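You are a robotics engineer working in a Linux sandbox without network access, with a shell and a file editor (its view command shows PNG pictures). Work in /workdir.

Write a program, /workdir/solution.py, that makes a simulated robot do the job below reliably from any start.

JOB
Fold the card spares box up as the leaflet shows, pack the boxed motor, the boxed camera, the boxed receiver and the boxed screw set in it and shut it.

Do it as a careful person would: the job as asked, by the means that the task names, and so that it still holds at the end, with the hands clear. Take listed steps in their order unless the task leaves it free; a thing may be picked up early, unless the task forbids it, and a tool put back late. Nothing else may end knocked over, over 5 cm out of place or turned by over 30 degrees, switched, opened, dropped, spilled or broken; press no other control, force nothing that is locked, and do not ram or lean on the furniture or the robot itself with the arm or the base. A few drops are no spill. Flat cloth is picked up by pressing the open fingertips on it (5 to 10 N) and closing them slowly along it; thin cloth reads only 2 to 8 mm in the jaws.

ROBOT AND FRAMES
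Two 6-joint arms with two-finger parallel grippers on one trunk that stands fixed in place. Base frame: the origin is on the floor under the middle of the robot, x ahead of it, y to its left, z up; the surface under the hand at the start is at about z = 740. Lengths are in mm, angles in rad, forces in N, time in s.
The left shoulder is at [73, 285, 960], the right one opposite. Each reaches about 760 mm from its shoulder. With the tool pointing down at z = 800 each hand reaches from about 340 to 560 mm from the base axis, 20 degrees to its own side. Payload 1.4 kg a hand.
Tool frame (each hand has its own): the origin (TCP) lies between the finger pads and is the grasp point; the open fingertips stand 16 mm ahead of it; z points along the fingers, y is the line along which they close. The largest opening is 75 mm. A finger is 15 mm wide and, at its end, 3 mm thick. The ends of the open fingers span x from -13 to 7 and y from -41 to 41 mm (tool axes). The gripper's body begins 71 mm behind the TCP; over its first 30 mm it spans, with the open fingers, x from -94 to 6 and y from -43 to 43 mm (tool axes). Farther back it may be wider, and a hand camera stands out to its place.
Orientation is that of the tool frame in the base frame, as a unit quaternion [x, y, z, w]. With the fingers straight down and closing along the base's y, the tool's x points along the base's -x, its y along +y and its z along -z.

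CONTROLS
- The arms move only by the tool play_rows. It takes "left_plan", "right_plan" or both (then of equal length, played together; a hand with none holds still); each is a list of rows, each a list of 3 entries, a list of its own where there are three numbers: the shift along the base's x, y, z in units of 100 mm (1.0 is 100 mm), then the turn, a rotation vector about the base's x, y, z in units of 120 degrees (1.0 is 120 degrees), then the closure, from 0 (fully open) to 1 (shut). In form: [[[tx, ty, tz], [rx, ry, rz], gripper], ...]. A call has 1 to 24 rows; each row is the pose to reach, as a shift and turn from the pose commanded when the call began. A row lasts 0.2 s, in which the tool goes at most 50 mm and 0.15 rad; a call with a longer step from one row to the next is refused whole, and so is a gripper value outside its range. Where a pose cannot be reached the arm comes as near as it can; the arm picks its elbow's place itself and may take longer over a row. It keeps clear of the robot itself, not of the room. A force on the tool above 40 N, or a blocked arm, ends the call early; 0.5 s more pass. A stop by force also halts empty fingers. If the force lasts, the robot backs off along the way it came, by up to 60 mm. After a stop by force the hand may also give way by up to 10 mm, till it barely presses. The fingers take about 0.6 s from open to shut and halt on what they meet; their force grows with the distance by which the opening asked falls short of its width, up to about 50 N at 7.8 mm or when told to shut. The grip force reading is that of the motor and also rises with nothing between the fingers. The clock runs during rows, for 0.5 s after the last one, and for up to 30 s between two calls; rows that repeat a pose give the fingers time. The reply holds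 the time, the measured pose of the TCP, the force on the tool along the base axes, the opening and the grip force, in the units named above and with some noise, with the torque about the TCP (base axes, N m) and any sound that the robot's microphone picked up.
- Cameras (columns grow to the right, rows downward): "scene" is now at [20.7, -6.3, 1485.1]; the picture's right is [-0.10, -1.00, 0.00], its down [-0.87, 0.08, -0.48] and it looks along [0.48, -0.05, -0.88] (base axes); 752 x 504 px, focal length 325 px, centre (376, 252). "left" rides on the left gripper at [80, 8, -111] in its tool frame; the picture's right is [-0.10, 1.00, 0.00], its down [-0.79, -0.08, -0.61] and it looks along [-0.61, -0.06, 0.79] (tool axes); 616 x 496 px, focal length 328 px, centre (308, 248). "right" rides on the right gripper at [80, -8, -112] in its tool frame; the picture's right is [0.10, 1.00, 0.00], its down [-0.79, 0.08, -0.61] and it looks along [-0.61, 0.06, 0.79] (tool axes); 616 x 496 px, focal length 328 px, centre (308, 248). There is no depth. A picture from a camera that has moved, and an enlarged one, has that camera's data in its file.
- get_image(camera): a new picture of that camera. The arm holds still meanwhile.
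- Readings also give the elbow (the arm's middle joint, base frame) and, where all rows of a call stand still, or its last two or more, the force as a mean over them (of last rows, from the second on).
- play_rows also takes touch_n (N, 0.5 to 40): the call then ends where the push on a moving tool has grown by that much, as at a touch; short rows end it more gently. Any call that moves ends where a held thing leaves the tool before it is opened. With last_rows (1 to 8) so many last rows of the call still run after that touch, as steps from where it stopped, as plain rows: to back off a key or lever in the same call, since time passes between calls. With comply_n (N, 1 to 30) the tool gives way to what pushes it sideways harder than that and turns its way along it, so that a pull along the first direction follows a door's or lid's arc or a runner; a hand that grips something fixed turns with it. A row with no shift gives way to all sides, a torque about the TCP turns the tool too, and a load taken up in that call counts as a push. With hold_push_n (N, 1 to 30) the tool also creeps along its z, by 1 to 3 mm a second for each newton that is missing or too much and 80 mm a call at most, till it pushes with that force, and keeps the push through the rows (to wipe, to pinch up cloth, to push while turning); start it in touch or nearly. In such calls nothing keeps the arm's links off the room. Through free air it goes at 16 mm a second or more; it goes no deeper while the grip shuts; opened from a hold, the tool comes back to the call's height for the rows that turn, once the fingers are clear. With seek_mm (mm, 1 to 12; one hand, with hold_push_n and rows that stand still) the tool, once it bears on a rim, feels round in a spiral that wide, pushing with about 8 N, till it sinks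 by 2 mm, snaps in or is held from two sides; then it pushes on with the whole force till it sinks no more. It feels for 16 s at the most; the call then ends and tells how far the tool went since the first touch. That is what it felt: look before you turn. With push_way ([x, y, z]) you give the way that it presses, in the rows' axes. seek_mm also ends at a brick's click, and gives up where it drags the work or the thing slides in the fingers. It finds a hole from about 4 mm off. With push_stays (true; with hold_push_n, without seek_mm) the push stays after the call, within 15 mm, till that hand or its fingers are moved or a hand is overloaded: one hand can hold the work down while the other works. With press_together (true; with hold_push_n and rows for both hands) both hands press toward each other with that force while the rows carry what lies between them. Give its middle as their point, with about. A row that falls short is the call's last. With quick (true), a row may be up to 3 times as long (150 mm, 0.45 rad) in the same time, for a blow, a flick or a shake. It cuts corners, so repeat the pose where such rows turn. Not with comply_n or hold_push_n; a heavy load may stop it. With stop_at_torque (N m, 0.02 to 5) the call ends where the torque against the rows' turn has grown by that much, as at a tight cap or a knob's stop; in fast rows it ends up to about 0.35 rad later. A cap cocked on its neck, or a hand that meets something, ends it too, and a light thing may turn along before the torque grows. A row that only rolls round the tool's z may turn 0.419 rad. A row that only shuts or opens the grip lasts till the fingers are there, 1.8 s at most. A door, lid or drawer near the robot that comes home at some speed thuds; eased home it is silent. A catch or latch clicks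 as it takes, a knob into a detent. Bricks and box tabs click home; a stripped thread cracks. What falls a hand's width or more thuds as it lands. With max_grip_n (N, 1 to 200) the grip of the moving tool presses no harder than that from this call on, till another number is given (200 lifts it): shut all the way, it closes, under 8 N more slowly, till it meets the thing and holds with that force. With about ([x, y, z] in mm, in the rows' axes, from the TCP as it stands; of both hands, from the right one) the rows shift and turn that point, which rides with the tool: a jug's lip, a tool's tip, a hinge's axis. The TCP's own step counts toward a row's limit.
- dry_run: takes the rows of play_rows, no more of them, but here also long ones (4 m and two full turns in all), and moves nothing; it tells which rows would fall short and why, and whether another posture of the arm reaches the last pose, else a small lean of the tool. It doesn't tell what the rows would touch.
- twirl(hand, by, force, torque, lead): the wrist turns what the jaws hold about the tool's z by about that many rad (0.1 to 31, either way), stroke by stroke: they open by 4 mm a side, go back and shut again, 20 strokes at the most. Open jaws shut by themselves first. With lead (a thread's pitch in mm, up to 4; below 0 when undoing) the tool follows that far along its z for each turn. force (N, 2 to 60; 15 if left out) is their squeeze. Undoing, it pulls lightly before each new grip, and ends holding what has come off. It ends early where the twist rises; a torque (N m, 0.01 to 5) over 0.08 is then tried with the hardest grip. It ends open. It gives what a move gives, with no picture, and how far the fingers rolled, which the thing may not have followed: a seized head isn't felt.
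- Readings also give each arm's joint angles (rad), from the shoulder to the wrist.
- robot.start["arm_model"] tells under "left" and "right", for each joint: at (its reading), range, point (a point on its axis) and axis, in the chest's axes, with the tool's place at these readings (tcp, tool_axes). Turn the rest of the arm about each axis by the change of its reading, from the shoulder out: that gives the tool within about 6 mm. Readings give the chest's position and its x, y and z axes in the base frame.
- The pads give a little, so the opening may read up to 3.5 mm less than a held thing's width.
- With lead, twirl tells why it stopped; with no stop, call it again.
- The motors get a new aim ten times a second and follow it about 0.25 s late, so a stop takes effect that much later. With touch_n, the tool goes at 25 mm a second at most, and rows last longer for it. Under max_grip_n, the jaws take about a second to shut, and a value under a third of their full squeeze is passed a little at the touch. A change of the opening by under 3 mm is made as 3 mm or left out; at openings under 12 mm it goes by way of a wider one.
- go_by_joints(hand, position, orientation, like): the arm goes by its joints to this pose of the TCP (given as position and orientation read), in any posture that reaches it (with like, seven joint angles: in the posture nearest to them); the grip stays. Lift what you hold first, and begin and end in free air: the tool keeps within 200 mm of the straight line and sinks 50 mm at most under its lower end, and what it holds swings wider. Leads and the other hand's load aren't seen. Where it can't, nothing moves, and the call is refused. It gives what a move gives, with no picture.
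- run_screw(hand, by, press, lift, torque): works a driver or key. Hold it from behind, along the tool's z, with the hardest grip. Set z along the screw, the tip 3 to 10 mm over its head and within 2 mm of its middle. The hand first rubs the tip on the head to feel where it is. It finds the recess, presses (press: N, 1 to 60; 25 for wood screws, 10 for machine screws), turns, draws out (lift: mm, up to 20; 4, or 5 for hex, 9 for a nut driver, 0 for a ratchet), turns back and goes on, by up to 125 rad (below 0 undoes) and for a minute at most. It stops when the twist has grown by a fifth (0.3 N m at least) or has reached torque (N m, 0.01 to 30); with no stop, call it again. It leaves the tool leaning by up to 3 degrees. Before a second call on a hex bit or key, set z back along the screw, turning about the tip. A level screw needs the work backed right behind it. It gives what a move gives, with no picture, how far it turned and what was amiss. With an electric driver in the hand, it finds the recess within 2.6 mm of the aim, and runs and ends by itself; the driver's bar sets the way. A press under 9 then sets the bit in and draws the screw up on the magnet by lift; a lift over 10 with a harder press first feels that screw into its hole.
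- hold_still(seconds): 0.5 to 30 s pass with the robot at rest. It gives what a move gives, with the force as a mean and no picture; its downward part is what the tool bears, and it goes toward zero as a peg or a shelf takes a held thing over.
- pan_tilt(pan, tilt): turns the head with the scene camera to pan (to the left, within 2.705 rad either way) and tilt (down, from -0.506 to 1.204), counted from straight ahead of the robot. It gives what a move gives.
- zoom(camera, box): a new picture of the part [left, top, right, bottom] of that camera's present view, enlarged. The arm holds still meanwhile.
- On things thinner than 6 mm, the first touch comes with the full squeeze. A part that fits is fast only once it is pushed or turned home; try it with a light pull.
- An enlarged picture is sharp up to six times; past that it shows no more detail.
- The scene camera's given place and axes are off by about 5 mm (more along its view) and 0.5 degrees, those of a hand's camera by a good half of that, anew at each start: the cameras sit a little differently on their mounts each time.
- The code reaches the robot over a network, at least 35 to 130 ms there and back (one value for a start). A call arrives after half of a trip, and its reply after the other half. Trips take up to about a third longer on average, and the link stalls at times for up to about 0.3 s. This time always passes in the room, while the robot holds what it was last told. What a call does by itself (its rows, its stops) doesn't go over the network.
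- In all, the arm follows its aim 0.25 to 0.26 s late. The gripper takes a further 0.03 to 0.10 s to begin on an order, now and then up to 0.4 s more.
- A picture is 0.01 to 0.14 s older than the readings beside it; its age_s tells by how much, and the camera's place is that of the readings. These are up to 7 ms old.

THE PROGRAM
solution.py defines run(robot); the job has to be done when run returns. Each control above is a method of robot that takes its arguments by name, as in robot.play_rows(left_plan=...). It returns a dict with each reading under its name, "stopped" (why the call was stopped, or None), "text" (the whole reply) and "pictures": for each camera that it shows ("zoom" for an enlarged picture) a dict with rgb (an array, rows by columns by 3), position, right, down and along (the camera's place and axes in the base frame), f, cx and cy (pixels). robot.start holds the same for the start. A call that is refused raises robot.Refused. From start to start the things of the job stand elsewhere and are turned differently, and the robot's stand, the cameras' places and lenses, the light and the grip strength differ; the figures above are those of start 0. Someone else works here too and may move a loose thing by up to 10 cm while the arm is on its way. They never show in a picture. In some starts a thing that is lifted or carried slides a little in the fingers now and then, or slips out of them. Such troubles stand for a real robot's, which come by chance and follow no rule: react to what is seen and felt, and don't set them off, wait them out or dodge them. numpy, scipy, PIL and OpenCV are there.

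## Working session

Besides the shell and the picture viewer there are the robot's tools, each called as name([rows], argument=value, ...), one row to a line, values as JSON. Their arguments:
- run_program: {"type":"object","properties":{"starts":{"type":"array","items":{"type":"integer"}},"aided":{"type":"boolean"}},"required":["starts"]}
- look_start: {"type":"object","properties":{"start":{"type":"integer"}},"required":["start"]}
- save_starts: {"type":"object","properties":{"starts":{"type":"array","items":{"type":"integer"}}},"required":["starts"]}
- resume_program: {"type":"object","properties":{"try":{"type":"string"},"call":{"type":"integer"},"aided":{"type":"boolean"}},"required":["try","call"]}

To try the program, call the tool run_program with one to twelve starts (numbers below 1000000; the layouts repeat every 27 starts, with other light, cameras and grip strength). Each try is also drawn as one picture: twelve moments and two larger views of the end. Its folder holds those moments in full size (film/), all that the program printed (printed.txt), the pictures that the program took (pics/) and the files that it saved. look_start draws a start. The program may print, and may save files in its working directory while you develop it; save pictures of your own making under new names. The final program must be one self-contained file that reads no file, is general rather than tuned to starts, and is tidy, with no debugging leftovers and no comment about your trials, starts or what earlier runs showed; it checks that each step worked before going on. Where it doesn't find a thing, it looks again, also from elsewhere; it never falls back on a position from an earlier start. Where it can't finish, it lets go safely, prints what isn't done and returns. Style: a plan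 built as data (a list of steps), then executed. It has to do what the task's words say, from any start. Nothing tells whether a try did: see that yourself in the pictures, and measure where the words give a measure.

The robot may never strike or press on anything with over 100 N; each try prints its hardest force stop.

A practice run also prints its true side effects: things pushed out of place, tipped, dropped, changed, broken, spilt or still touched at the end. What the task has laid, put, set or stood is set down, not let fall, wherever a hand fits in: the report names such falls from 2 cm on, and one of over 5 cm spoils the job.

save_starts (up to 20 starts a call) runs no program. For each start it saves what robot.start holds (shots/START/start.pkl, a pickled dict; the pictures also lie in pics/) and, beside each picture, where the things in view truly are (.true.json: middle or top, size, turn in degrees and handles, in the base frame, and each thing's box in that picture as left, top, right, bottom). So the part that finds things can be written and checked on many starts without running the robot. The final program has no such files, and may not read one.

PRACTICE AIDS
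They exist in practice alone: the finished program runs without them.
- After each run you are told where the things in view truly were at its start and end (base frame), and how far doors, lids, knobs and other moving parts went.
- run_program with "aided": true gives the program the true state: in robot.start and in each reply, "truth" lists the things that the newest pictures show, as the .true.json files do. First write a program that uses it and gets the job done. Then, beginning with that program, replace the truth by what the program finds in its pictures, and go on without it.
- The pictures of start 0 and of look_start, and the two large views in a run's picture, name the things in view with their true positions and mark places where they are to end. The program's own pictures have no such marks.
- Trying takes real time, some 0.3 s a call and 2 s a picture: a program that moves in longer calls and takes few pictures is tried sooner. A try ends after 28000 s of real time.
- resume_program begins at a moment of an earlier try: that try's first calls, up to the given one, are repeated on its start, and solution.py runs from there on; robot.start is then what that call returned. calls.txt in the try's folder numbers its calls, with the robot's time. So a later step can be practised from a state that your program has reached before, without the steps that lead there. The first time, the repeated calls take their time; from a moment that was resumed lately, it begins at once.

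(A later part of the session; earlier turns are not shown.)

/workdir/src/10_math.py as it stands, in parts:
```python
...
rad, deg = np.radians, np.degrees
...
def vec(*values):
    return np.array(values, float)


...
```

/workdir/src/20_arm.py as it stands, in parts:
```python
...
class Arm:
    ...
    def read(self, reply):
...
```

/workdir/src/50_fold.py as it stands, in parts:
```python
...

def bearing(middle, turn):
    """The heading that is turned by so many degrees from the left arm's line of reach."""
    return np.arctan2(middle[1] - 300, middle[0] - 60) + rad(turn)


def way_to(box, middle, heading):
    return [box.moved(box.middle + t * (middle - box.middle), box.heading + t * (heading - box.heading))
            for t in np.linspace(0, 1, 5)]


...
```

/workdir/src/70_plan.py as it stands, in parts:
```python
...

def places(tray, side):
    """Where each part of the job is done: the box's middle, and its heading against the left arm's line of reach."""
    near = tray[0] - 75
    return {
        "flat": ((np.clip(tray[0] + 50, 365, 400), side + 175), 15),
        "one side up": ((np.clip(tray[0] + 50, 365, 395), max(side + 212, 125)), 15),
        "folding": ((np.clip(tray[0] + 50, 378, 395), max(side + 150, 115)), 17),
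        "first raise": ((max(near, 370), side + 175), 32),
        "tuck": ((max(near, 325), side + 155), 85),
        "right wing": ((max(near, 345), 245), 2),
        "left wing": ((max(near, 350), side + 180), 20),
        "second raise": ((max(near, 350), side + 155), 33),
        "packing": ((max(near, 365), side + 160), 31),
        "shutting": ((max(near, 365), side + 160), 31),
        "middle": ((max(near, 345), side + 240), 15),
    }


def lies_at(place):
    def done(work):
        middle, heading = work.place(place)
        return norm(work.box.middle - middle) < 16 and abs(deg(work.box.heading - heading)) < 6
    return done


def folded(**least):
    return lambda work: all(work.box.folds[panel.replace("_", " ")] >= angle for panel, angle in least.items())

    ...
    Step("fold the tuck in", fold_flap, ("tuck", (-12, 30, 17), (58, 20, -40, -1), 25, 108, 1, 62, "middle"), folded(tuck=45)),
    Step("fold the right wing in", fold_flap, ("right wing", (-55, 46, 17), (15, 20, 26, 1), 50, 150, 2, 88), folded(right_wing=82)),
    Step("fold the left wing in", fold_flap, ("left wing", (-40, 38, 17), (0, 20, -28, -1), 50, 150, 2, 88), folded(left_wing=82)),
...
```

```bash
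cd /workdir && cat src/55_lid.py dev/x.py dev/p.py dev/e3.py dev/go dev/b.sh dev/dbg.py
```

```text
def firm_ear(work, hand):
    """Hook a back ear forward and squeeze it against its side, so that it stays clear of the back wall."""
    rig, box, s = work.rig, work.box, SIDE[hand]
    spot = box.at(-35, -50 * s, CARD)
    holder = standing(rig.arm[OTHER[hand]], spot, box.R @ (-s * Y), 25)
    press_down(rig, {OTHER[hand]: contact(spot, holder, (0, 0, 0), 0.0)}, 18)
    lean = np.clip((norm((rig.arm[hand].base - box.at(110, 96 * s, 0))[:2]) - 420) / 5, 5, 30)
    R = box.R @ ry(-rad(lean)) @ frame(-Z, -X)

    def jaws(u, opening):
        return box.at(u + 6 + 31 * np.tan(rad(lean)), 96.5 * s, 14), R, opening

    approach(rig, {hand: jaws(104, 58.0)})
    rig.move({hand: [jaws(42, 58.0)]}, 50, rest=1)
    rig.move({hand: [jaws(42, 13.0)]}, rest=5)
    work.see("ear")
    rig.move({hand: [jaws(42, 58.0), jaws(42, 58.0), jaws(85, 58.0)]}, 60)
    let_up(rig, HANDS, 60)
    work.box = box.folded(hand + " back ear", 88)


def handle(box, grasp, push=0.0):
    """The right hand's pose on the front wall; grasp is its place along the wall, its lean and its height."""
    R = box.placing("base")[0] @ rx(rad(grasp[1])) @ frame(-Z, -Y)
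    return box.at(-73, grasp[0], grasp[2]), R, 0.0, -push * Z


def take_box(work, grasp):
    rig, box, work.grasp = work.rig, work.box, grasp
    pose = (*handle(box, grasp)[:2], 40.0)
    approach(rig, {"right": drawn_back(pose, 50)})
    rig.move({"right": [pose]}, 50)
    rig.move({"right": [(*pose[:2], 0.0)]}, rest=4)
    check_grip(rig, "right", "front wall", 5.0, 13.0)


def carry_box(work, place, pitch=0.0):
    path = way_to(work.box, *work.place(place))
    work.box = path[-1].pitched(pitch)
    work.rig.move({"right": [lifted(handle(b.pitched(2), work.grasp), 3) for b in path] + [handle(work.box, work.grasp, 4)]}, 50, rest=2)


def leave_box(work, place=None):
    park(work.rig, ["left"])
    if place:
        carry_box(work, place)
    let_go(work, "right", 40.0, 30)


def bring_box(work, grasp, place, pitch=0.0):
    """Take the box by its front wall, carry it to a place and look at it there."""
    if slack(work.rig.arm["right"].joints(*handle(work.box, grasp)[:2])) < 0.05:
        take_box(work, (-12, 30, 17))
        leave_box(work, "middle")
        work.look()
    take_box(work, grasp)
    carry_box(work, place, pitch)
    work.look(held=True)


def take_flap(work, panel, grip, slope, width=38.0):
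    """Pinch a flap with the left hand; the closing jaws bend it up to slope."""
    rig, box = work.rig, work.box
    along, radius, skew, side = grip
    start, depth = box.folds[panel], width - radius
    _, out, _, normal = box.folded(panel, slope).crease(panel)
    R = box.folded(panel, slope).pinch(panel, *grip)[1]

    def jaws(angle, opening=None, back=0.0):
        edge = box.folded(panel, angle).pinch(panel, along, width + back, skew, side)[0]
        opening = depth * np.tan(rad(slope - angle)) + CARD if opening is None else opening
        return edge - depth * out + (opening - CARD) / 2 * normal, R, opening

    approach(rig, {"left": jaws(start, 46.0, 32)}, max(SAFE_HEIGHT, jaws(start)[0][2] + 25))
    rig.move({"left": [jaws(start, 46.0, 2)]}, 40, rest=1)
    work.see("under " + panel)
    midway = jaws((start + slope) / 2)
    rig.move({"left": [(*midway[:2], 34.0)]}, 30, rest=1)
    rig.move({"left": [(*midway[:2], 0.0)]}, rest=5)
    check_grip(rig, "left", panel)
    work.box = box.folded(panel, slope)


def bend(work, panel, grip, *stages):
    """Lead the pinched flap through stages of (its own angle, the back wall's, the lid's); the right hand lays the box flat."""
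    box = work.box
    knots = np.array([(box.folds[panel], box.folds["back wall"], box.folds["lid"], box.pitch), *[(*s, 0) for s in stages]], float)
    steps = np.concatenate([np.linspace(a, b, 2 + int(np.abs(b - a).max() / 8)) for a, b in zip(knots, knots[1:])])
    boxes = [box.folded(panel, a).folded("back wall", b).folded("lid", c).pitched(d) for a, b, c, d in steps]
    work.rig.move({"left": [(*b.pinch(panel, *grip), 0.0, b.crease("lid")[1] - 2 * Z * (b.folds["back wall"] < 6)) for b in boxes],
                   "right": [handle(b, work.grasp, 5) for b in boxes]}, 70, rest=2)
    work.box = boxes[-1]


def raise_lid(work, place, pitch, edge, then=None):
    """With the box tipped, put a finger under the lid's left edge; level the box and push back wall and lid upright."""
    bring_box(work, (-42, 41, 17), place, max(0.0, pitch - work.box.folds["back wall"] / 3))
    rig, box = work.rig, work.box

    def pin(there, force, gap=0.0):
        slope = rad(there.pitch + there.folds["back wall"] + there.folds["lid"])
        R = box.R @ rz(rad(14)) @ rx(-rad(48)) @ frame(-Z, -Y)
        normal = there.crease("lid")[3]
        spot = (FINGER_EDGE, 6.5 * min(1, 2 * slope) * np.sign(R[:, 1] @ -box.R[:, 0]), -30)
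        return contact(there.at(190, edge, -gap, "lid"), R, spot, 0.0, force * normal)

    def state(pitch, back, lid):
        return box.pitched(pitch).folded("back wall", back).folded("lid", lid)

    under = pin(box, 0, 14)
    approach(rig, {"left": (under[0] + 37 * box.R[:, 1], *under[1:3])}, under[0][2] + 60)
    rig.move({"left": [under]}, 40)
    work.see("under")
    back, lid = box.folds["back wall"], box.folds["lid"]
    stages = [(box, 0.3), (state(box.pitch / 2, back / 2 + 14, lid + 2), 2.9), (state(0, max(32, back + box.pitch), lid + 3), 2.6)]
    rig.move({"left": [pin(*stage) for stage in stages], "right": [handle(b, work.grasp, 5) for b, _ in stages]}, 30)
    work.see("32")
    rig.move({"left": [pin(state(0, back, lid + 3), 2.3) for back in (45, 60, 75, 90)] + [pin(state(0, 90, 22), 3.5)]}, 60, rest=2)
    work.see("upright")
    rig.wait(5)
    rig.move({"left": [pin(state(0, back, 10), force) for back, force in ((80, 1), (65, 0.5), (48, 0), (35, 0))]}, 60)
    pose = rig.goal("left")
    rig.move({"left": [(pose[0] + 37 * box.R[:, 1], *pose[1:3])]}, 80)
    work.box = state(0, 44, lid + 5)
    leave_box(work, then)


def fold_flap(work, panel, grasp, grip, slope, end, times, stays, then=None):
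    folds = work.box.folds
    bring_box(work, grasp, panel, 0.46 * max(0.0, 14 - folds["back wall"] - 0.6 * folds["lid"]))
    take_flap(work, panel, grip, slope)
    work.see("taken")
    bend(work, panel, grip, (80, 3, 1))
    for _ in range(times):
        bend(work, panel, grip, (100, 2, 0), (end, 2, 0))
        if times > 1:
            work.rig.wait(10)
    work.see("far")
    bend(work, panel, grip, (100, 3, 1), (stays, 8, 3))
    let_go(work, "left", 36.0, 24)
    leave_box(work, then)


def touching(box, panel, u, v, R, gap=0.0):
    """Where the shut fingertips are over (u, v) of a panel's outer face when some part of the fingers touches it."""
    turn, _ = box.placing(panel)
    hull = np.array([(x, y * (3 + 0.12 * z + 0.0016 * z * z), -z) for z in range(0, 60, 3) for x in (6, -6 - 0.93 * z)
                     for y in (-1, 1)], float) @ R.T @ turn
    outline = np.array(PANELS[panel][3], np.float32)
    over = [cv2.pointPolygonTest(outline, (u + du, v + dv), False) >= 0 for du, dv, _ in hull]
    return box.at(u, v, -hull[over, 2].max() - gap, panel)


def shut_lid(work):
    bring_box(work, (-68, 57, 37), "shutting")
    rig, box = work.rig, work.box

    def pin(back, lid, force=0.0, down=0.0, gap=0.0):
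        there, total = box.folded("back wall", back).folded("lid", lid), back + lid
        R = box.R @ rz(rad(np.interp(total, (80, 112), (14, 0)))) @ rx(-rad(np.interp(total, (95, 148), (48, 33)))) @ frame(-Z, -Y)
        _, out, _, normal = there.crease("lid")
        return touching(there, "lid", 248, np.interp(total, (70, 105), (68, 45)), R, gap), R, 0.0, force * normal - down * out

    back, lid = box.folds["back wall"], box.folds["lid"]
    behind = pin(back, lid, gap=12)
    approach(rig, {"left": (behind[0] + 50 * box.R[:, 1], *behind[1:3])}, behind[0][2] + 50)
    rig.move({"left": [behind]}, 50)
    rig.move({"left": [pin(back, lid, 0.2), pin(60, lid + 2, 0.7), pin(75, lid + 4, 1.2), pin(90, lid + 5, 1.7), pin(90, 20, 2.3, 0.5),
                       pin(90, 30, 2.1, 1.2)]}, 60, rest=1)
    work.see("120")
    let_go(work, "right", 24.0, 45)
    work.see("free")
    rig.move({"left": [pin(90, 44, 1.9, 1.2), pin(90, 58, 1.7, 0.5)]}, 40, rest=2)
    work.box = box.folded("back wall", 90).folded("lid", 58)
    work.look(held=True)
    work.mark("low")
    tuck_in(work)


def tuck_in(work):
    rig, box = work.rig, work.box
    start, loose = box.folds["back wall"] + box.folds["lid"] - 90, box.folds["tuck"]

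    def tip(R, lid, tuck, panel, u, v, push, gap):
        there = box.folded("back wall", 90).folded("lid", lid).folded("tuck", tuck)
        spot = leading_spot(R, there.crease(panel)[3], 0)
        return contact(there.at(u, v, -gap, panel), R, spot, 0.0, push)

    def backing(lid, down, forward=0.0):
        return tip(box.R @ rx(-rad(18)) @ frame(-Z, -X), lid, 0, "lid", 130, 5, box.R @ vec(-forward, 0, -down), 0)

    def thumb(lid, tuck, closing=0.0, gap=0.0):
        """On the tuck's outer face, pushing so as to bend it to this angle and to shut the lid with that moment."""
        there = box.folded("back wall", 90).folded("lid", lid).folded("tuck", tuck)
        levers = [np.cross(there.crease(panel)[2], there.at(287, 0, 0, "tuck") - there.crease(panel)[0]) for panel in ("tuck", "lid")]
        push = np.linalg.pinv(levers) @ vec(np.clip(3.8 * (tuck - loose), 0, 185), closing)
        return tip(box.R @ ry(-rad(25)) @ rx(rad(38)) @ frame(-Z, -Y), lid, tuck, "tuck", 287, -24, push, gap)

    def presser(lid, force, gap=0.0):
        return tip(box.R @ ry(-rad(15)) @ rx(rad(30)) @ frame(-Z, -Y), lid, 0, "lid", 250, -28, -force * Z, gap)

    above = thumb(start, loose, 0, 20)
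    rig.travel({"right": (above[0] + box.R @ vec(-10, -15, 10), *above[1:3])})
    rig.move({"right": [above, thumb(start, loose), thumb(start + 2, loose + 9, 200)]}, 30, rest=1)
    work.see("thumb")
    rig.move({"left": [lifted(drawn_back(rig.goal("left"), 15), 20)]}, 60)
    rig.travel({"left": lifted(backing(68, 0), 45)})
    rig.move({"right": [thumb(lid, loose + 10, 210) for lid in np.linspace(start + 2, 68, 3)]}, 30)
    work.see("alone")
    rig.move({"left": [lifted(backing(68, 0), 10)] + [backing(68, force) for force in (0, 1.5, 3, 4.5, 6, 8)],
              "right": [thumb(68, loose + 10, closing) for closing in (200, 200, 190, 180, 170, 160, 140)]}, 30, rest=1)
    work.see("backed")
    extra = np.zeros(3)
    for lid, tuck in ((69, 82), (69, 95), (70, 102), (70, 102), (75, 103), (79, 101), (82, 99)):
        pose = thumb(lid, tuck, 110)
        push = pose[3] + extra
        rig.move({"left": [backing(lid, 10, 0.7 * push @ box.R[:, 0])], "right": [pushing(pose, push)]}, 15, rest=2)
        work.see("%d %d %s" % (lid, tuck, box.R.T @ push))
        dbg("     miss", box.R.T @ (rig.goal("right")[0] - rig.arm["right"].pose()[0]))
        extra += rig.make_up("right", 1.5) - push
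    rig.move({"left": [backing(82, 16, 2), backing(82, 17)], "right": [pushing(thumb(82, 95), 0.3 * push), lifted(thumb(82, 95, 0, 12), 4)]}, 20, rest=2)
    work.see("off")
    rig.move({"right": [lifted(rig.goal("right"), 32), presser(78, 0, 12)]}, 60)
    rig.move({"right": [presser(82, 1), presser(88, 4), presser(90, 6)]}, 20, rest=3)
    work.see("home")
    rig.wait(15)
    let_up(rig, HANDS, 80)
    work.box = box.folded("back wall", 90).folded("lid", 90)


# ---------------------------------------------------------------- packing

# Part: (length, width, height), and its place in the box.
PARTS = {
    "boxed receiver": ((54, 34, 20), (33, 38)),
    "boxed screw set": ((48, 34, 22), (33, -36)),
    "boxed motor": ((44, 44, 30), (-22, 38)),
    "boxed camera": ((52, 38, 28), (-22, -36)),
}


def pack(work, name):
    rig, box = work.rig, work.box
    (_, width, height), place = PARTS[name]
    foot, yaw = work.find_part(name)

    def jaws(point, heading, opening):
        return point + 9 * Z, rz(heading) @ rx(rad(28)) @ frame(-Z, -Y), opening

    there, low = jaws(foot, yaw, width + 24.0), jaws(box.at(*place, CARD - 2), box.heading, 0.0)
    approach(rig, {"right": lifted(there, 40)}, TABLE + 90)
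    rig.move({"right": [there]}, 40)
    rig.move({"right": [(*there[:2], 0.0)]}, rest=7, max_grip_n=18)
    check_grip(rig, "right", name, width - 6, width + 3)
    rig.move({"right": [lifted((*there[:2], 0.0), 56), lifted(low, 59)]}, 100, rest=1)
    rig.move({"right": [low]}, 35, rest=1)
    rig.move({"right": [(*low[:2], width + 12.0)]}, rest=3, max_grip_n=200)
    rig.move({"right": [lifted((*low[:2], width + 12.0), 70)]}, 80)
SMOKE = False; SEE = True
def truth_pose(T, n):
    b = T['card spares box']; hd = rad(b['yaw'] + 90)
    for k in ('front wall', 'back wall'):
        if k in T and T[k]['n'] == n:
            a = T[k]['axis']; h = np.arctan2(a[1], a[0]) + np.pi / 2; h += np.pi * np.round((hd - h) / np.pi); hd = (hd + 2 * h) / 3; break
    return vec(*b['centre'][:2]), hd
def tname(k): return k.replace('lid wing', 'wing').replace('lid flap', 'tuck').replace('lid tuck', 'tuck')
class Work:
    """dev stand-in: state from truth"""
    def __init__(s, rig, st):
        s.rig = rig; s.hands = HANDS; s.grasp = None; s.turn = 0.; s.pivot = vec(364, 94); s.side = -70.; s.tray = vec(339, -173); s.done = set(); s.step = ''
        if st:
            s.box = Box(st['middle'], st['angle'], st.get('folds'), st.get('pitch', 0.)); s.off = st.get('off')
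            for k in ('grasp', 'turn', 'pivot', 'side', 'tray'):
                if k in st: setattr(s, k, st[k])
    def place(s, name):
        middle, turn = places(s.tray, s.side)[name]
        return vec(*middle), bearing(middle, turn)
    def mine(s, p): return s.pivot + s.off + rz(s.turn)[:2, :2] @ (vec(*p[:2]) - s.pivot)
    def survey(s):
        park(s.rig); middle, angle = find_blank(s.rig); s.box = Box(middle, angle)
        s.pivot, hd = truth_pose(SPY.T, SPY.n); s.off = middle - s.pivot; s.turn = angle - hd
        t = SPY.T['order tray']; s.tray = s.mine(t['centre']); a = rad(t['yaw'] + 90); s.side = s.tray[1] + 100 * (abs(np.cos(a)) + abs(np.sin(a)))
        dbg('blank', middle, float(deg(angle)), 'off', s.off, float(deg(s.turn)), 'tray', s.tray, s.side)
    def mark(s, tag):
        s.step = tag; mark(s.rig, tag, middle=s.box.middle, angle=s.box.heading, folds=s.box.folds, pitch=s.box.pitch, off=s.off, grasp=s.grasp, turn=s.turn, pivot=s.pivot, side=s.side, tray=s.tray)
    def loc(s, h):
        p, R = s.rig.arm[h].pose(); b = s.box; z = b.R.T @ R[:, 2]
        return '%s %s l%.0f,%.0f o%.1f F%s' % (h[0].upper(), np.round(b.R.T @ (p - b.at(0, 0, 0))).astype(int), deg(np.arctan2(-z[0], -z[2])), deg(np.arctan2(-z[1], -z[2])), s.rig.arm[h].width, np.round(b.R.T @ s.rig.arm[h].force).astype(int))
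    def shot(s, tag):
        SPY.expected = s.box; SPY.tag = tag; SPY.step = s.step
        return s.rig.overview([s.box.at(*uv, 0, k) + d for k in PANELS for uv in PANELS[k][3] for d in (vec(30, 30, 0), vec(-30, -30, 0))])
    def tell(s, tag):
        SPY.show(tag); _OUT[-1] += ' | ' + ' '.join(s.loc(h) for h in s.hands if s.rig.arm[h].pose()[0][2] < 960)
    def see(s, tag=''):
        if SEE and not SMOKE: s.shot(tag); s.tell('  ' + tag)
    def look(s, held=False):
        s.shot('held' if held else 'look')
        if SMOKE: return
        T = SPY.T; n0 = SPY.n; b = T['card spares box']; m, hd = truth_pose(T, SPY.n); hd += s.turn
        def fresh(): return {tname(k): t['now'] for k, t in T.items() if 'now' in t and t['n'] >= n0}
        for panel in ('lid', 'front wall', 'right side', 'tuck', 'right wing', 'left wing', 'right back ear', 'right front ear'):
            if panel not in fresh():
                m0, out, _, _ = s.box.crease(panel); SPY.tag = 'peek'; s.rig.overview([m0 + 20 * out + d for d in (20 * X, -20 * X)])
        pitch = deg(np.arcsin(np.clip((b['centre'][2] - 741.3) / 78, -1, 1))); pitch = max(pitch, 0) if b['tilt'] > 1 and held else 0
        s.box = Box(s.mine(m) + 78 * (1 - np.cos(rad(pitch))) * vec(np.cos(hd), np.sin(hd)), hd, {**s.box.folds, **fresh()}, pitch)
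        for t in T.values():
            if t['n'] >= n0: t['n'] = SPY.n
        SPY.cams[n0 - SPY.n - 1]['truth'] = (s.box.middle, s.box.heading, s.box.folds, s.box.pitch, set(fresh()))
        s.tell('LOOK')
    def find_part(s, name):
        SPY.tag = 'tray'; s.rig.overview([vec(*s.tray, 744) + d for d in (110 * X, -110 * X, 110 * Y, -110 * Y)])
        t = SPY.T[name]; s.done.add(name)
        return vec(*s.mine(t['centre']), 744), rad(t['yaw'] + 90) + s.turn
    def is_packed(s, name):
        if SMOKE or name not in s.done: return name in s.done
        SPY.tag = 'inside'; s.rig.overview([s.box.at(u, v, 0) for u in (-70, 70) for v in (-90, 90)])
        p = s.box.R.T @ (vec(*s.mine(SPY.T[name]['centre']), SPY.T[name]['centre'][2]) - s.box.at(0, 0, 0)); dbg('   ', name, p, SPY.T[name]['tilt'])
        return abs(p[0]) < 60 and abs(p[1]) < 80 and p[2] < 25
def begin_work(rig):
    w = Work(rig, None); w.survey()
    if not SMOKE:
        for h in HANDS: calibrate(rig, h, w.box.middle, w.box.heading)
    w.look()
    return w
def part(first='', last=None):
    names = [s.name for s in PLAN]; a = [i for i, n in enumerate(names) if first in n][0]; b = [i for i, n in enumerate(names) if last in n][0] if last else 99
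    return PLAN[a:b + 1]
def smoke_plan(plan):
    """in the smoke test every step runs once"""
    def once():
        seen = []
        return lambda w: bool(seen) or seen.append(1)
    return [s._replace(done=once()) for s in plan] if SMOKE else plan
def go(w, first='', last=None):
    left = execute(w, smoke_plan(part(first, last))); dbg('LEFT', [s.name for s in left[:1]]); w.mark('end')
def experiment(rig, st):
    go(begin_work(rig))
#!/bin/bash
# go EXP [RUN TAG]: build with helpers and smoke test (LAY="0 2 10" for layouts)
cd /workdir; cat dev/x.py dev/p.py $1 > /tmp/e.py; dev/b.sh /tmp/e.py $2 $3 && python3 dev/smoke.py $LAY
#!/bin/bash
# b.sh EXP.py [RUN TAG]
cd /workdir
{ cat src/*.py dev/dbg.py
if [ -n "$2" ]; then python3 -c "
import pickle,zlib,base64,glob,sys
r=sorted(glob.glob('runs/$2*'))[-1]
s=pickle.load(open(r+'/log.pkl','rb'))['states']['$3']
print('STATE = %r'%base64.b64encode(zlib.compress(pickle.dumps(s))).decode()); print('resume',r[5:],s['n'],file=sys.stderr)"
else echo "STATE = None"; fi
cat $1; } > solution.py
python3 -c "import solution"
# ---- dev only
import pickle, base64, zlib, time, traceback
np.set_printoptions(suppress=True, precision=1, linewidth=200)
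_OUT = []; ONLY = []
def dbg(*a):
    _OUT.append(' '.join('%.2f' % x if isinstance(x, float) else str(x) for x in a))
class Spy:
    """wraps robot: logs calls, keeps truth"""
    def __init__(s, robot, n0=0):
        s._r = robot; s.start = robot.start; s.Refused = robot.Refused; s.n = n0; s.log = []; s.T = {}; s.cams = []; s.states = {}
        s._truth(robot.start)
    def _truth(s, r):
        t = r.get('truth') or []
        for a in (t['things'] if isinstance(t, dict) else t): s.T[a['name'].replace('card spares box ', '')] = dict(a, n=s.n)
    def __getattr__(s, name):
        f = getattr(s._r, name)
        def call(**kw):
            r = f(**kw); s.n += 1; s._truth(r)
            extra = [l for l in r['text'].split('\n') if l and not l.startswith(('t:', 'left_', 'right_', 'chest', 'head', 'left joints', 'right joints', 'stops so far'))]
            if extra and name not in ('get_image', 'zoom'): dbg('  #', s.n, ' | '.join(extra)[:260])
            s.log.append(dict({k: v for k, v in r.items() if k not in ('pictures', 'text')}, n=s.n, name=name))
            return r
        return call
    def show(s, tag=''):
        b = s.T.get('card spares box')
        if not b: return
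        ab = {'inner wall': 'in', 'wall top': 'top', 'front wall': 'F', 'back wall': 'B', 'left side': 'L', 'right side': 'R', 'lid': 'lid'}
        dbg(s.n, tag, '| box', '%d,%d,%d %d %d' % (*b['centre'], b['yaw'], b['tilt']), '' if b['n'] == s.n else '(old)', ' '.join(('%s=%.1f' if ONLY else '%s=%.0f') % (ab.get(k) or ''.join(w[0] for w in k.split()), t['now']) for k, t in sorted(s.T.items()) if 'now' in t and t['n'] == s.n and abs(t['now']) > .5 and (not ONLY or any(o in k for o in ONLY))))
def _wrap(name):
    f = getattr(Rig, name)
    def g(self, *a, **k):
        c = f(self, *a, **k)
        SPY.cams.append(dict(n=SPY.n, p=c.p, R=c.R, f=c.f, centre=c.centre, T={k: dict(t) for k, t in SPY.T.items()}, kind=a[0] if name == 'look' else 'scene', tag=SPY.__dict__.get('tag', ''), step=SPY.__dict__.get('step', ''), expected=(lambda b: b and (b.middle, b.heading, b.folds, b.pitch))(SPY.__dict__.get('expected')), q={h: self.arm[h].q for h in HANDS}, width={h: self.arm[h].width for h in HANDS}, error={h: self.arm[h].error for h in HANDS}, goal={h: self.arm[h].goal for h in HANDS}, force={h: self.arm[h].force for h in HANDS}))
        return c
    setattr(Rig, name, g)
_wrap('look'); _wrap('overview')
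def mark(rig, tag, **extra):
    SPY.states[tag] = dict(n=SPY.n, arms={h: pickle.loads(pickle.dumps(rig.arm[h].__dict__)) for h in HANDS}, scene=(rig.scene.p, rig.scene.R, rig.scene.f, rig.scene.centre), extra=pickle.loads(pickle.dumps(extra)))
    dbg('MARK', tag, 'call', SPY.n)
def begin(robot):
    global SPY
    if STATE is None:
        SPY = Spy(robot); return Rig(SPY), None
    st = pickle.loads(zlib.decompress(base64.b64decode(STATE)))
    SPY = Spy(robot, st['n']); rig = Rig.__new__(Rig); rig.robot = SPY; rig.heard = []; rig.arm = {}
    for h in HANDS:
        rig.arm[h] = Arm.__new__(Arm); rig.arm[h].__dict__.update(dict(dict(strained=st['arms'][h]['goal'], push=NO_PUSH, astray=True), **st['arms'][h]))
    rig.scene = Camera(np.zeros((504, 752, 3), np.uint8), *st['scene'])
    return rig, st['extra']
def run(robot):
    rig, st = begin(robot)
    try: experiment(rig, st)
    except Exception: dbg(traceback.format_exc()[-700:]); print('EXC')
    try: SPY.tag = 'end'; rig.overview([(x, y, TABLE) for x in (120, 820) for y in (-250, 500)])
    except Exception: pass
    pickle.dump(dict(log=SPY.log, cams=SPY.cams, states=SPY.states), open('log.pkl', 'wb'))
    open('out.txt', 'w').write('\n'.join(l for l in _OUT if l) + '\n')
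```

```bash
cd /workdir && cat src/30_vision.py src/40_calib.py dev/smoke.py dev/ds.py dev/o
```

```text
# ---------------------------------------------------------------- seeing the flat blank

HALF_OUTLINE = [
    (303, 76.3), (265.5, 87.6), (265.5, 93.2), (259, 93.2), (245, 129.8), (169.3, 129.8), (152, 120.8),
    (139, 111), (130, 100), (128, 93.2), (122.7, 93.2), (122.7, 97.2), (73.3, 97.2), (73.3, 100.2),
    (126.2, 100.2), (126.2, 130.3), (106.5, 140.3), (73.3, 140.3), (73.3, 142.1), (-73.3, 142.1),
    (-73.3, 140.3), (-112.5, 140.3), (-132.7, 130.3), (-132.7, 100.2), (-73.3, 100.2), (-73.3, 98.3),
    (-123, 98.3), (-123, 94.4), (-172.4, 91.4), (-172.4, 71), (-175.4, 69.5), (-175.4, 37.5), (-172.4, 36)]
OUTLINE = np.array(HALF_OUTLINE + [(u, -v) for u, v in HALF_OUTLINE[::-1]])


class Camera:
    """A picture with the pinhole that took it; the columns of R are right, down and along."""

    def __init__(self, rgb, p, R, f, centre):
        self.rgb, self.p, self.R, self.f, self.centre = rgb, p, R, f, centre

    @classmethod
    def of(cls, picture):
        axes = np.column_stack([picture["right"], picture["down"], picture["along"]])
        return cls(np.asarray(picture["rgb"]), np.array(picture["position"], float), expm(logm(axes)),
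                   float(picture["f"]), vec(picture["cx"], picture["cy"]))

    def placed(self, p, R):
        return Camera(self.rgb, p, R, self.f, self.centre)

    def nudged(self, x):
        return self.placed(self.p + x[3:], expm(x[:3]) @ self.R)

    def project(self, points):
        local = (points - self.p) @ self.R
        return self.centre + self.f * local[..., :2] / np.maximum(local[..., 2:], 1.0)

    def plan_view(self, image, corner, size, scale, z):
        """The image as seen from above on the level z; rows run along x, columns along y."""
        x, y = np.meshgrid(*(c + np.arange(0, s, scale) for c, s in zip(corner, size)), indexing="ij")
        pixels = self.project(np.stack([x, y, np.full(x.shape, z)], -1)).astype(np.float32) - 0.5
        return cv2.remap(image, pixels[..., 0], pixels[..., 1], cv2.INTER_LINEAR, borderMode=cv2.BORDER_REPLICATE)

    def blocked(self):
        """Where the picture shows the black hands, with a margin."""
        value = cv2.blur(self.rgb.max(2), (3, 3))
        dark = (value < 0.36 * np.percentile(value, 97)).astype(np.uint8)
        return cv2.dilate(cv2.morphologyEx(dark, cv2.MORPH_OPEN, np.ones((7, 7))), np.ones((9, 9)))


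def sample(image, pixels, order=1, outside=0.0):
    return map_coordinates(image, [pixels[..., 1] - 0.5, pixels[..., 0] - 0.5], order=order, cval=outside)


def outline_points(middle, angle):
    """Points along the flat blank's rim, their outward normals, and which of them face a slit."""
    points, normals = [], []
    for a, b in zip(OUTLINE, np.roll(OUTLINE, -1, 0)):
        length = norm(b - a)
        along = (b - a) / length
        for t in np.linspace(1.5, length - 1.5, int(length / 3) if length > 8 else 0):
            points.append([*(a + t * along), CARD])
            normals.append([along[1], -along[0], 0])
    points, normals = np.array(points), np.array(normals)
    slit = (np.abs(np.abs(points[:, 1]) - 99) < 2.5) & (np.abs(normals[:, 1]) > 0.99)
    return points @ rz(angle).T + vec(*middle, TABLE), normals @ rz(angle).T, slit


def image_normals(camera, points, tangents, outward):
    pixels = camera.project(points)
    t = camera.project(points + tangents) - pixels
    n = np.stack([t[:, 1], -t[:, 0]], 1) / np.maximum(np.linalg.norm(t, axis=1), 1e-9)[:, None]
    return pixels, n * np.sign(np.sum(n * (camera.project(points + outward) - pixels), 1))[:, None]


def find_edges(image, blocked, pixels, normals, reach, least):
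    """Offset along each normal to the steepest fall in brightness, and whether there is one."""
    steps = np.arange(-reach, reach + 0.1, 0.5)
    spots = pixels[:, None] + normals[:, None] * steps[None, :, None]
    fall = -np.gradient(sample(image, spots), axis=1) * (1 - sample(blocked, spots, 0, 1))
    fall[:, [0, -1]] = 0
    row, best = np.arange(len(pixels)), np.clip(fall.argmax(1), 1, len(steps) - 2)
    a, b, c = fall[row, best - 1], fall[row, best], fall[row, best + 1]
    offset = steps[best] + 0.25 * np.clip((a - c) / (a - 2 * b + c - 1e-9), -2, 2)
    return offset, (b > least) & (a > 0) & (c > 0)


def robust_step(jacobian, offsets, prior, wide, narrow):
    """Least squares that gives outliers less and less say; also the information matrix."""
    x = np.zeros(jacobian.shape[1])
    for scale in np.geomspace(wide, narrow, 8):
        weight = (1 + ((offsets - jacobian @ x) / scale) ** 2) ** -1.5
        information = jacobian.T @ (jacobian * weight[:, None]) + prior
        x = np.linalg.solve(information, jacobian.T @ (weight * offsets))
    return x, information


def log_blue(camera, blur):
    return cv2.GaussianBlur(np.log(camera.rgb[..., 2].astype(np.float32) + 15), (0, 0), blur)


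def search_blank(camera):
    """Rough middle and heading of the flat blank in a picture of the scene camera."""
    scale, corner, half = 3.0, vec(-120, -560), 112
    view = camera.plan_view(log_blue(camera, 1.0), corner, (1110, 1350), scale, TABLE + CARD)
    view = np.clip(view, np.percentile(view, 99) - 0.75, None)
    best = (-np.inf, None, None)
    for angle in rad(np.arange(-60, 61, 2.5)):
        inside = np.zeros((2 * half + 1, 2 * half + 1), np.float32)
        polygon = OUTLINE @ rz(angle)[:2, :2].T / scale + half
        cv2.fillPoly(inside, [np.round(polygon[:, ::-1]).astype(np.int32)], 1)
        template = inside - cv2.GaussianBlur(inside, (0, 0), 4)
        _, score, _, (col, row) = cv2.minMaxLoc(cv2.matchTemplate(view, template, cv2.TM_CCORR))
        if score > best[0]:
            best = (score, corner + scale * vec(row + half, col + half), angle)
    return best[1:]


def search_camera(camera, pivot, middle, angle):
    """Rough pose of a hand camera that may be turned by some degrees about the fingertips."""
    points, normals, slit = outline_points(middle, angle)
    points, normals = points[~slit][::3], normals[~slit][::3]
    image, blocked = log_blue(camera, 1.5), camera.blocked()
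    random = np.random.default_rng(0)
    mean, spread = np.zeros(6), np.diag(np.r_[rad([4.5, 4.5, 3]), 8, 8, 6] ** 2)

    def candidate(x):
        return camera.placed(pivot + expm(x[:3]) @ (camera.p - pivot) + x[3:], expm(x[:3]) @ camera.R)

    for gap in (14, 10, 7, 5, 3.5):
        pairs = np.array([points - gap * normals, points + gap * normals])
        tried = random.multivariate_normal(mean, spread, 1200)
        pixels = np.array([candidate(x).project(pairs) for x in tried])
        value, seen = sample(image, pixels, 0), sample(blocked, pixels, 0, 1).max(1) == 0
        score = np.sum(seen * (np.clip(value[:, 0] - value[:, 1], 0, 0.35) - 0.1), 1)
        elite = tried[np.argsort(-score)[:40]]
        mean, spread = elite.mean(0), 1.5 * np.cov(elite.T)
    return candidate(mean)


def fit_camera(camera, middle, angle, reaches=(14, 9, 6, 4, 3, 3)):
    """Camera pose that lays the blank's rim on its edges, its covariance and the count of hits."""
    points, normals, slit = outline_points(middle, angle)
    tangents, blocked = np.cross(Z, normals), camera.blocked()
    coarse = log_blue(camera, 2.0)
    fine = cv2.GaussianBlur(camera.rgb[..., 2].astype(np.float32), (0, 0), 0.7)
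    probes = np.diag([1e-4] * 3 + [1e-2] * 3)
    for reach in reaches:
        pixels, n = image_normals(camera, points, tangents, normals)
        if reach > 6:
            offsets, found = find_edges(coarse, blocked, pixels, n, reach, 0.015)
            found &= ~slit
        else:
            offsets, found = find_edges(fine, blocked, pixels, n, reach, 4.0)
        jacobian = np.stack([np.sum((camera.nudged(d).project(points) - pixels) * n, 1) / d.sum() for d in probes], 1)
        x, information = robust_step(jacobian[found], offsets[found], np.diag([1.0] * 3 + [1e-3] * 3),
                                     reach / 2, max(reach / 15, 0.4))
        camera = camera.nudged(x)
    hits = int(np.sum(np.abs(offsets - jacobian @ x)[found] < 0.6))
    return camera, np.linalg.inv(information), hits


# ---------------------------------------------------------------- finding the blank, calibrating the arms

# Wrist pitch, swing and roll (degrees) of the views from which a hand looks at the blank.
CALIBRATION_VIEWS = [(85, 0, 0), (75, 25, 60), (55, -15, 100), (95, -25, 45), (60, 0, 0), (95, 25, -45),
                     (55, 15, -100), (75, -25, -60), (90, 0, -90), (70, 20, 0), (90, 0, 90), (70, -20, 0)]


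def rest_pose(hand):
    return vec(300, 345 * SIDE[hand], 985), ry(rad(-12)) @ DOWN, 0.0


def park(rig, hands=HANDS):
    rig.travel({hand: rest_pose(hand) for hand in hands})


def blank_corners(middle, angle, margin=25):
    grown = OUTLINE + margin * np.sign(OUTLINE)
    return np.c_[grown, np.zeros(len(grown))] @ rz(angle).T + vec(*middle, TABLE)


def find_blank(rig):
    """Middle and heading of the flat blank; levels the scene camera on it."""
    wide = rig.overview([(x, y, TABLE) for x in (120, 820) for y in (-250, 500)])
    middle, angle = search_blank(wide)
    close = rig.overview(blank_corners(middle, angle))
    fitted, _, hits = fit_camera(close, middle, angle)
    if hits < 250:
        return None
    rig.scene = rig.scene.placed(fitted.p, fitted.R)
    return middle, angle


def viewpoint(arm, target, pitch, swing, roll):
    """A pose with these wrist angles from which the hand camera sees target, or None."""
    toward = unit((target - arm.base) * vec(1, 1, 0))
    R = rz(np.arctan2(toward[1], toward[0])) @ ry(rad(pitch)) @ rz(rad(swing)) @ rx(rad(roll)) @ TOOL_AT_ZERO
    sight = R @ arm.mount[1] @ unit([0, -0.22, 1])
    offset = R @ (arm.mount[0] - TCP_TO_TIP)
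    if sight[2] > -0.35:
        return None
    tip = target - sight * (105 + offset[2]) / -sight[2] - offset
    for retreat in range(0, 200, 15):
        if slack(arm.joints(tip - retreat * toward, R)) > 0.15:
            return tip - retreat * toward, R, 0.0
    return None


def fit_arm(arm, views):
    """Adapt the arm's errors to views of (joint readings, camera pose, covariance); their misfits."""
    whiteners = []
    for q, p, _, covariance in views:
        _, _, points, axes = chain(arm.hand, q)
        play = np.c_[axes, np.cross(axes, p - points)].T * rad([0.1, 0.04, 0.05, 0.1, 0.1, 0.1])
        floor = np.diag(np.r_[rad([0.05] * 3), 0.2, 0.2, 0.2] ** 2)
        whiteners.append(np.linalg.inv(np.linalg.cholesky(covariance + play @ play.T + floor)))

    def misfits(x):
        rows = []
        for (q, p, R, _), whitener in zip(views, whiteners):
            lens_p, lens_R = arm.lens(q, arm.ERROR_MEAN + x * arm.ERROR_SPREAD)
            rows.append(whitener @ np.r_[logm(lens_R @ R.T), lens_p - p])
        return np.array(rows)

    x = (arm.error - arm.ERROR_MEAN) / arm.ERROR_SPREAD
    x = least_squares(lambda x: np.r_[misfits(x).ravel(), x], x, loss="soft_l1", f_scale=2.0, max_nfev=15).x
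    arm.error = arm.ERROR_MEAN + x * arm.ERROR_SPREAD
    return np.sqrt(np.mean(misfits(x) ** 2, 1))


def calibrate(rig, hand, middle, angle):
    """Look at the flat blank from several sides to learn where the fingertips truly are."""
    arm, views = rig.arm[hand], []
    target = vec(*middle, TABLE) + rz(angle) @ vec(10, 0, 0)
    for angles in CALIBRATION_VIEWS:
        pose = viewpoint(arm, target, *angles)
        if pose is None:
            continue
        rig.travel({hand: pose})
        camera = rig.look(hand)
        if len(views) < 2:
            camera = search_camera(camera, arm.pose()[0], middle, angle)
        camera, covariance, hits = fit_camera(camera, middle, angle)

        if hits > 110 and np.sqrt(covariance.diagonal()[3:].max()) < 3:
            views.append((arm.q, camera.p, camera.R, covariance))
            misfit = fit_arm(arm, views)
            if len(views) >= 8:
                break
    park(rig, [hand])
    if len(views) < 5 or np.median(misfit) > 2.5:
        raise Failed("the %s hand's camera could not be set against the blank" % hand)
    dbg(hand, "misfit", misfit)


"""kinematic smoke test of solution.py: exceptions, joint limits, hand-hand / plate clearances"""
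import sys, os, pickle, json, numpy as np
sys.path.insert(0, '/workdir'); os.chdir('/tmp')
import solution as S
def spheres(h, q, o):
    p, R, pts, _ = S.chain(h, q); L = []
    for z in (0, 15, 30, 45, 60, 72, 85):
        for x in np.linspace(np.interp(z, (0, 54, 72), (-6, -57, -94)), 6, 2 + z // 15):
            for k in (-1, 1): L.append((x, k * min(45, o / 2 + 3 + .12 * z + .0016 * z * z), -z, 0))
    L += [(x, y, z, 0) for x in (-94, -68, -42, -16, 10) for y in (-45, -22, 0, 22, 45) for z in (-87, -110)]
    L += [(-44, 0, z, 29) for z in (-125, -150)] + [(85, 8 * S.SIDE[h], -131, 17), (20, 0, -135, 6), (50, 0, -131, 6)]
    L = np.array(L, float); W = np.c_[p + (L[:, :3] + [0, 0, 16]) @ R.T, L[:, 3]]
    return np.r_[W, links(h, q)]
def links(h, q):
    p, R, pts, ax = S.chain(h, q); sh, el, fa, wr = pts[1:5]; f = S.unit(fa - el)
    R2 = np.column_stack([f, ax[1], np.cross(f, ax[1])]) @ S.ry(np.arctan2(60, 245))
    L = [(wr, 42), (wr + 64 * S.SIDE[h] * ax[4], 42), (fa, 46)] + [(el + R2 @ S.vec(x, 0, 60), r) for x, r in ((180, 36), (120, 36), (65, 40), (10, 45))] + [(sh + t * (el - sh), r) for t, r in ((1, 56), (.75, 52), (.5, 42))]
    return np.array([[*a, r] for a, r in L])
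import glob
def truth(i):
    T = {}
    for f in glob.glob('/workdir/shots/%d/pics/*.true.json' % i):
        for a in json.load(open(f))['things']: T[a['name']] = a
    return T
def boxdist(c, lo, hi):
    d = np.maximum(np.array(lo) - c[:, :3], c[:, :3] - np.array(hi)); return (np.linalg.norm(np.maximum(d, 0), axis=1) + np.minimum(d.max(1), 0) - c[:, 3]).min()
ROOM = json.load(open('/workdir/dev/room.json')) if os.path.exists('/workdir/dev/room.json') else {}
class Fake:
    class Refused(Exception): pass
    def __init__(s, lay):
        s.start = pickle.load(open('/workdir/shots/%d/start.pkl' % lay, 'rb')); s.n = 0; s.rows = 0; s.warn = {}; s.lay = lay
        s.T = truth(lay); s.start['truth'] = list(s.T.values()); s.tray = S.vec(*s.T['order tray']['centre'][:2]); s.room = dict(tub=list(s.tray + (95, 610)), leaf=max(695, s.tray[0] + 365), edge=s.tray[0] - 170)
        st = pickle.loads(S.zlib.decompress(S.base64.b64decode(S.STATE))) if S.STATE else None
        s.aim = {h: st['arms'][h]['aim'] if st else S.Arm(h, s.start).aim for h in S.HANDS}; s.w = {h: 0. for h in S.HANDS}; s.n = st['n'] if st else 0
        if st: s.tray = st['extra'].get('tray', S.vec(339, -173)); s.room = dict(s.room, tub=list(s.tray + (95, 610)))
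        s.q = {h: S.inverse(h, *s.aim[h]) for h in S.HANDS}
    def reply(s):
        r = dict(stopped=None, text='', pictures={}, t=0., heard='click')
        for h in S.HANDS:
            q = s.q[h]; r.update({h + '_joint angles': np.insert(q, 2, 0), h + '_position': S.chain(h, q)[0], h + '_width': max(2, s.w[h]), h + '_force': [0, 0, 0], h + '_torque': [0, 0, 0], h + '_finger_force': 0})
        return r
    def note(s, key, value, info=''):
        f = sys._getframe(); names = []
        while f:
            if f.f_code.co_filename.endswith('solution.py') and f.f_code.co_name not in ('call', 'send', 'move', 'travel', 'run', 'experiment', 'early', 'late', 'execute', 'go'):
                names.append(f.f_code.co_name + ''.join(':' + str(f.f_locals[k]) for k in ('panel', 'place') if k in f.f_locals and f.f_code.co_name.startswith(('fold', 'raise_lid'))))
            f = f.f_back
        key = (key, names[-1])
        if key not in s.warn or value < s.warn[key][0]: s.warn[key] = (value, s.n, info)
    def packing(s):
        f = sys._getframe()
        while f:
            if f.f_code.co_name in ('pack', 'shut_lid'): return True
            f = f.f_back
    def check(s, q, tag):
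        B = {h: spheres(h, q[h], s.w[h]) for h in S.HANDS}; a, b = B['left'], B['right']
        D = np.linalg.norm(a[:, None, :3] - b[None, :, :3], axis=2) - a[:, None, 3] - b[None, :, 3]; d = D.min()
        nm = lambda i: ['upper', 'elbow', 'elbow', 'fa4', 'fa3', 'fa2', 'fa1', 'pitchlink', 'motor', 'wrist', 'stalk', 'stalk', 'cam', 'cyl', 'cyl'][len(a) - 1 - i] if len(a) - 1 - i < 15 else 'body' if len(a) - 1 - i < 65 else 'finger'
        if d < 16: s.note('hands' + tag, d, '/'.join(map(nm, np.unravel_index(D.argmin(), D.shape))))
        for h in S.HANDS:
            c = B[h][:-3]; d = (np.hypot(np.maximum(c[:, 0] - 147, 0), np.maximum(c[:, 2] - 893, 0)) - c[:, 3]).min()
            if d < 6 and tag: s.note('plate ' + h + tag, d)
            if tag: continue
            d = boxdist(c, (*s.room['tub'], 0), (900, 900, 830))
            if d < 20: s.note('tub ' + h, d, nm(int(np.argmin([boxdist(c[i:i + 1], (*s.room['tub'], 0), (900, 900, 830)) for i in range(len(c))]))))
            d = s.room['leaf'] - (c[:, 0] + c[:, 3] - .25 * (c[:, 2] - 740)).max()
            if d < 15: s.note('leaf ' + h, d)
            d = (c[30:, 2] - c[30:, 3]).min() - 740
            if d < 3: s.note('table ' + h, d)
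            if not s.packing():
                d = min(boxdist(c, (*(S.vec(*t['centre'][:2]) - 30), 0), (*(S.vec(*t['centre'][:2]) + 30), 2 * t['centre'][2] - 744)) for k, t in s.T.items() if k.startswith('boxed'))
                if d < 8: s.note('parts ' + h, d)
    def send(s, rows):
        for i in range(len(next(iter(rows.values())))):
            for h in rows:
                q = s.q[h] = rows[h][i][0]; s.w[h] = rows[h][i][1]; m = np.minimum(q - S.JOINT_LOW, S.JOINT_HIGH - q)
                if m.min() < .04: s.note('limit %s j%d' % (h, m.argmin()), S.deg(m.min()), np.round(S.chain(h, q)[0]))
            if i % 2 == 0: s.check(s.q, '')
    def play_rows(s, **k):
        n = max(len(k.get(h + '_plan', [])) for h in S.HANDS); s.rows += n; start = dict(s.aim)
        for i in range(n):
            for h in S.HANDS:
                if h + '_plan' in k:
                    t, r, _ = k[h + '_plan'][i]; s.aim[h] = (start[h][0] + 100 * np.array(t), S.expm(np.array(r) * S.rad(120)) @ start[h][1])
            if i % 3 == 2 or i == n - 1: s.check({h: S.inverse(h, *s.aim[h]) for h in S.HANDS}, ' aim')
        s.n += 1; return s.reply()
    def hold_still(s, **k): s.n += 1; s.rows += 5 * k['seconds']; return s.reply()
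    def go_by_joints(s, **k): s.n += 1; return s.reply()
    def pan_tilt(s, **k): return s.reply()
    def get_image(s, camera): s.n += 1; return dict(text='', pictures={camera: s.start['pictures'][camera]})
    def zoom(s, camera, box): s.n += 1; return dict(text='', pictures={'zoom': s.start['pictures'][camera]})
def one(lay):
    os.makedirs('/tmp/s%d' % lay, exist_ok=True); os.chdir('/tmp/s%d' % lay); S._OUT.clear()
    f = Fake(lay); S.SMOKE = f
    def spy(rig, rows, **o): f.send(rows); return SEND(rig, rows, **o)
    S.Rig.send = spy; b = f.T['card spares box']; S.find_blank = lambda rig: (S.vec(*b['centre'][:2]), S.rad(b['yaw'] + 90))
    S.check_grip = lambda *a: None; S.Spy.show = lambda *a: None; S.truth_pose = lambda T, n: S.find_blank(None)
    S.run(f); t = open('out.txt').read()
    return f.warn, t[t.index('Traceback') if 'Traceback' in t else -700:] if 'Error' in t or 'Failed' in t else '', f.n, f.rows
SEND = S.Rig.send
if __name__ == '__main__':
    lays = [int(a) for a in sys.argv[1:]] or [1]; W = {}
    for lay, (warn, err, n, rows) in zip(lays, multiprocessing.Pool(2).map(one, lays, 1)):
        for k, v in warn.items(): W.setdefault(k, []).append((lay, *v))
        if err: print(lay, err[-600:])
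    for (k, where), L in W.items(): L.sort(key=lambda l: l[1]); print(k, where, ' '.join('%d:%.0f' % l[:2] for l in L[:6]), '(%d)' % len(L), L[0][3])
    print('smoke done', n, 'calls', rows, 'rows')
"""datasets: pictures with logged camera, truth and joints"""
import pickle, glob, json, os
from PIL import Image
exec(open('/workdir/dev/off.py').read())
def load(run):
    d = run if os.path.isdir(run) else [p for p in ('/workdir/keep/054/' + run, '/workdir/keep/' + run, '/workdir/runs/' + run) if os.path.isdir(p)][0]
    L = pickle.load(open(d + '/log.pkl', 'rb')); fs = [f for f in sorted(glob.glob(d + '/pics/*.png'), key=lambda f: int(os.path.basename(f).split('_')[0])) if '/000_' not in f]
    fs = fs[-len(L['cams']):]
    for c, f in zip(L['cams'], fs): c['file'] = f
    return L
def cam(c): return Camera(np.asarray(Image.open(c['file']).convert('RGB')), c['p'], c['R'], c['f'], c['centre'])
def arm_of(c, h):
    a = Arm.__new__(Arm); a.hand = h; a.base = vec(60, 300 * SIDE[h], 900); a.error = c['error'][h]; a.q = a.strained = c['q'][h]; return a
def true_spheres(c, h):
    a = arm_of(c, h); s = spheres(h, a.q + a.offsets(a.q, a.error), c['width'][h]); s[:, :3] = a.base + (s[:, :3] - a.base) @ expm(a.error[6:9]).T + a.error[9:12]; return s
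def sheet(ims, cols, w, name='m'):
    h = int(w * min(i.shape[0] / i.shape[1] for i in ims)); W = Image.new('RGB', (w * cols, h * ((len(ims) + cols - 1) // cols)))
    for k, i in enumerate(ims):
        s = min(w / i.shape[1], h / i.shape[0]); W.paste(Image.fromarray(np.ascontiguousarray(i)).resize((int(i.shape[1] * s), int(i.shape[0] * s)), Image.LANCZOS), (k % cols * w, k // cols * h))
    W.save('/workdir/pics/%s.png' % name)
#!/bin/bash
# o [N] [width]: out.txt of the last N runs
cd /workdir; for d in $(ls -d runs/*/ | sort -t/ -k2 -n | tail -${1:-1}); do echo "== ${d:5}"; cut -c1-${2:-260} $d/out.txt; done
```

```bash
cd /workdir && python3 - <<'E'
import re
s=open('src/70_plan.py').read()
a=s.index('def places'); b=s.index('def lies_at')
s=s[:a]+'''def places(tray, side):
    """Where each part of the job is done: the box's middle and its heading."""
    ahead, near = tray[0] + 50, tray[0] - 80

    def fixed(x, y, heading):
        return vec(x, y), rad(heading)

    def turned(x, y, turn):
        """The heading counts from the left arm's line of reach."""
        return vec(x, y), np.arctan2(y - 300, x - 60) + rad(turn)

    return {
        "flat": fixed(np.clip(ahead, 360, 395), side + 168, -8),
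        "one side up": turned(np.clip(ahead, 365, 395), max(side + 218, 135), 15),
        "folding": fixed(np.clip(ahead, 378, 390), side + 150, -8),
        "first raise": fixed(max(near, 355), side + 145, -8),
        "tuck": turned(max(near, 325), side + 155, 85),
        "right wing": turned(max(near, 340), 250, -2),
        "left wing": turned(max(near, 350), side + 180, 20),
        "second raise": fixed(max(near, 355), side + 145, -8),
        "packing": fixed(max(near, 340), side + 145, -15),
        "shutting": turned(max(near, 365), side + 160, 31),
        "middle": turned(max(near, 345), side + 240, 15),
    }


'''+s[b:]
s=s.replace('("right wing", (-55, 46, 17), (15, 20, 26, 1), 50','("right wing", (-64, 54, 32), (22, 20, 20, 1), 50')
open('src/70_plan.py','w').write(s)
s=open('src/50_fold.py').read()
a=s.index('def bearing'); b=s.index('def way_to')
s=s[:a]+s[b:]
open('src/50_fold.py','w').write(s)
s=open('dev/x.py').read()
s=s.replace('''        middle, turn = places(s.tray, s.side)[name]
        return vec(*middle), bearing(middle, turn)''','''        return places(s.tray, s.side)[name]''')
open('dev/x.py','w').write(s)
E
sed -i 's|dev/b.sh /tmp/e.py $2 $3|dev/b.sh /tmp/e.py $2 "$3"|' dev/go
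time LAY="0 1 2 9 10 18 20 21 23 8" dev/go dev/e3.py
```

```text
plate right aim fold_ear:right front ear 1:0 9:0 10:0 20:0 21:0 0:2 (10) 
hands fold_flap:right wing 2:-0 18:0 0:9 1:9 9:9 10:9 (10) cam/motor
hands fold_flap:left wing 0:-4 23:1 20:2 1:2 9:6 2:8 (7) elbow/motor
hands aim fold_flap:left wing 0:3 23:12 20:13 1:13 (4) elbow/motor
tub left raise_front 9:20 (1) motor
tub left raise_lid:first raise 21:15 10:15 (2) motor
limit right j2 firm_ear 21:-3 8:-2 (2) [482.  61. 875.]
parts left fold_side:right side:folding 8:4 (1) 
smoke done 391 calls 3777 rows
real	0m51.753s
user	1m39.512s
sys	0m1.309s
```

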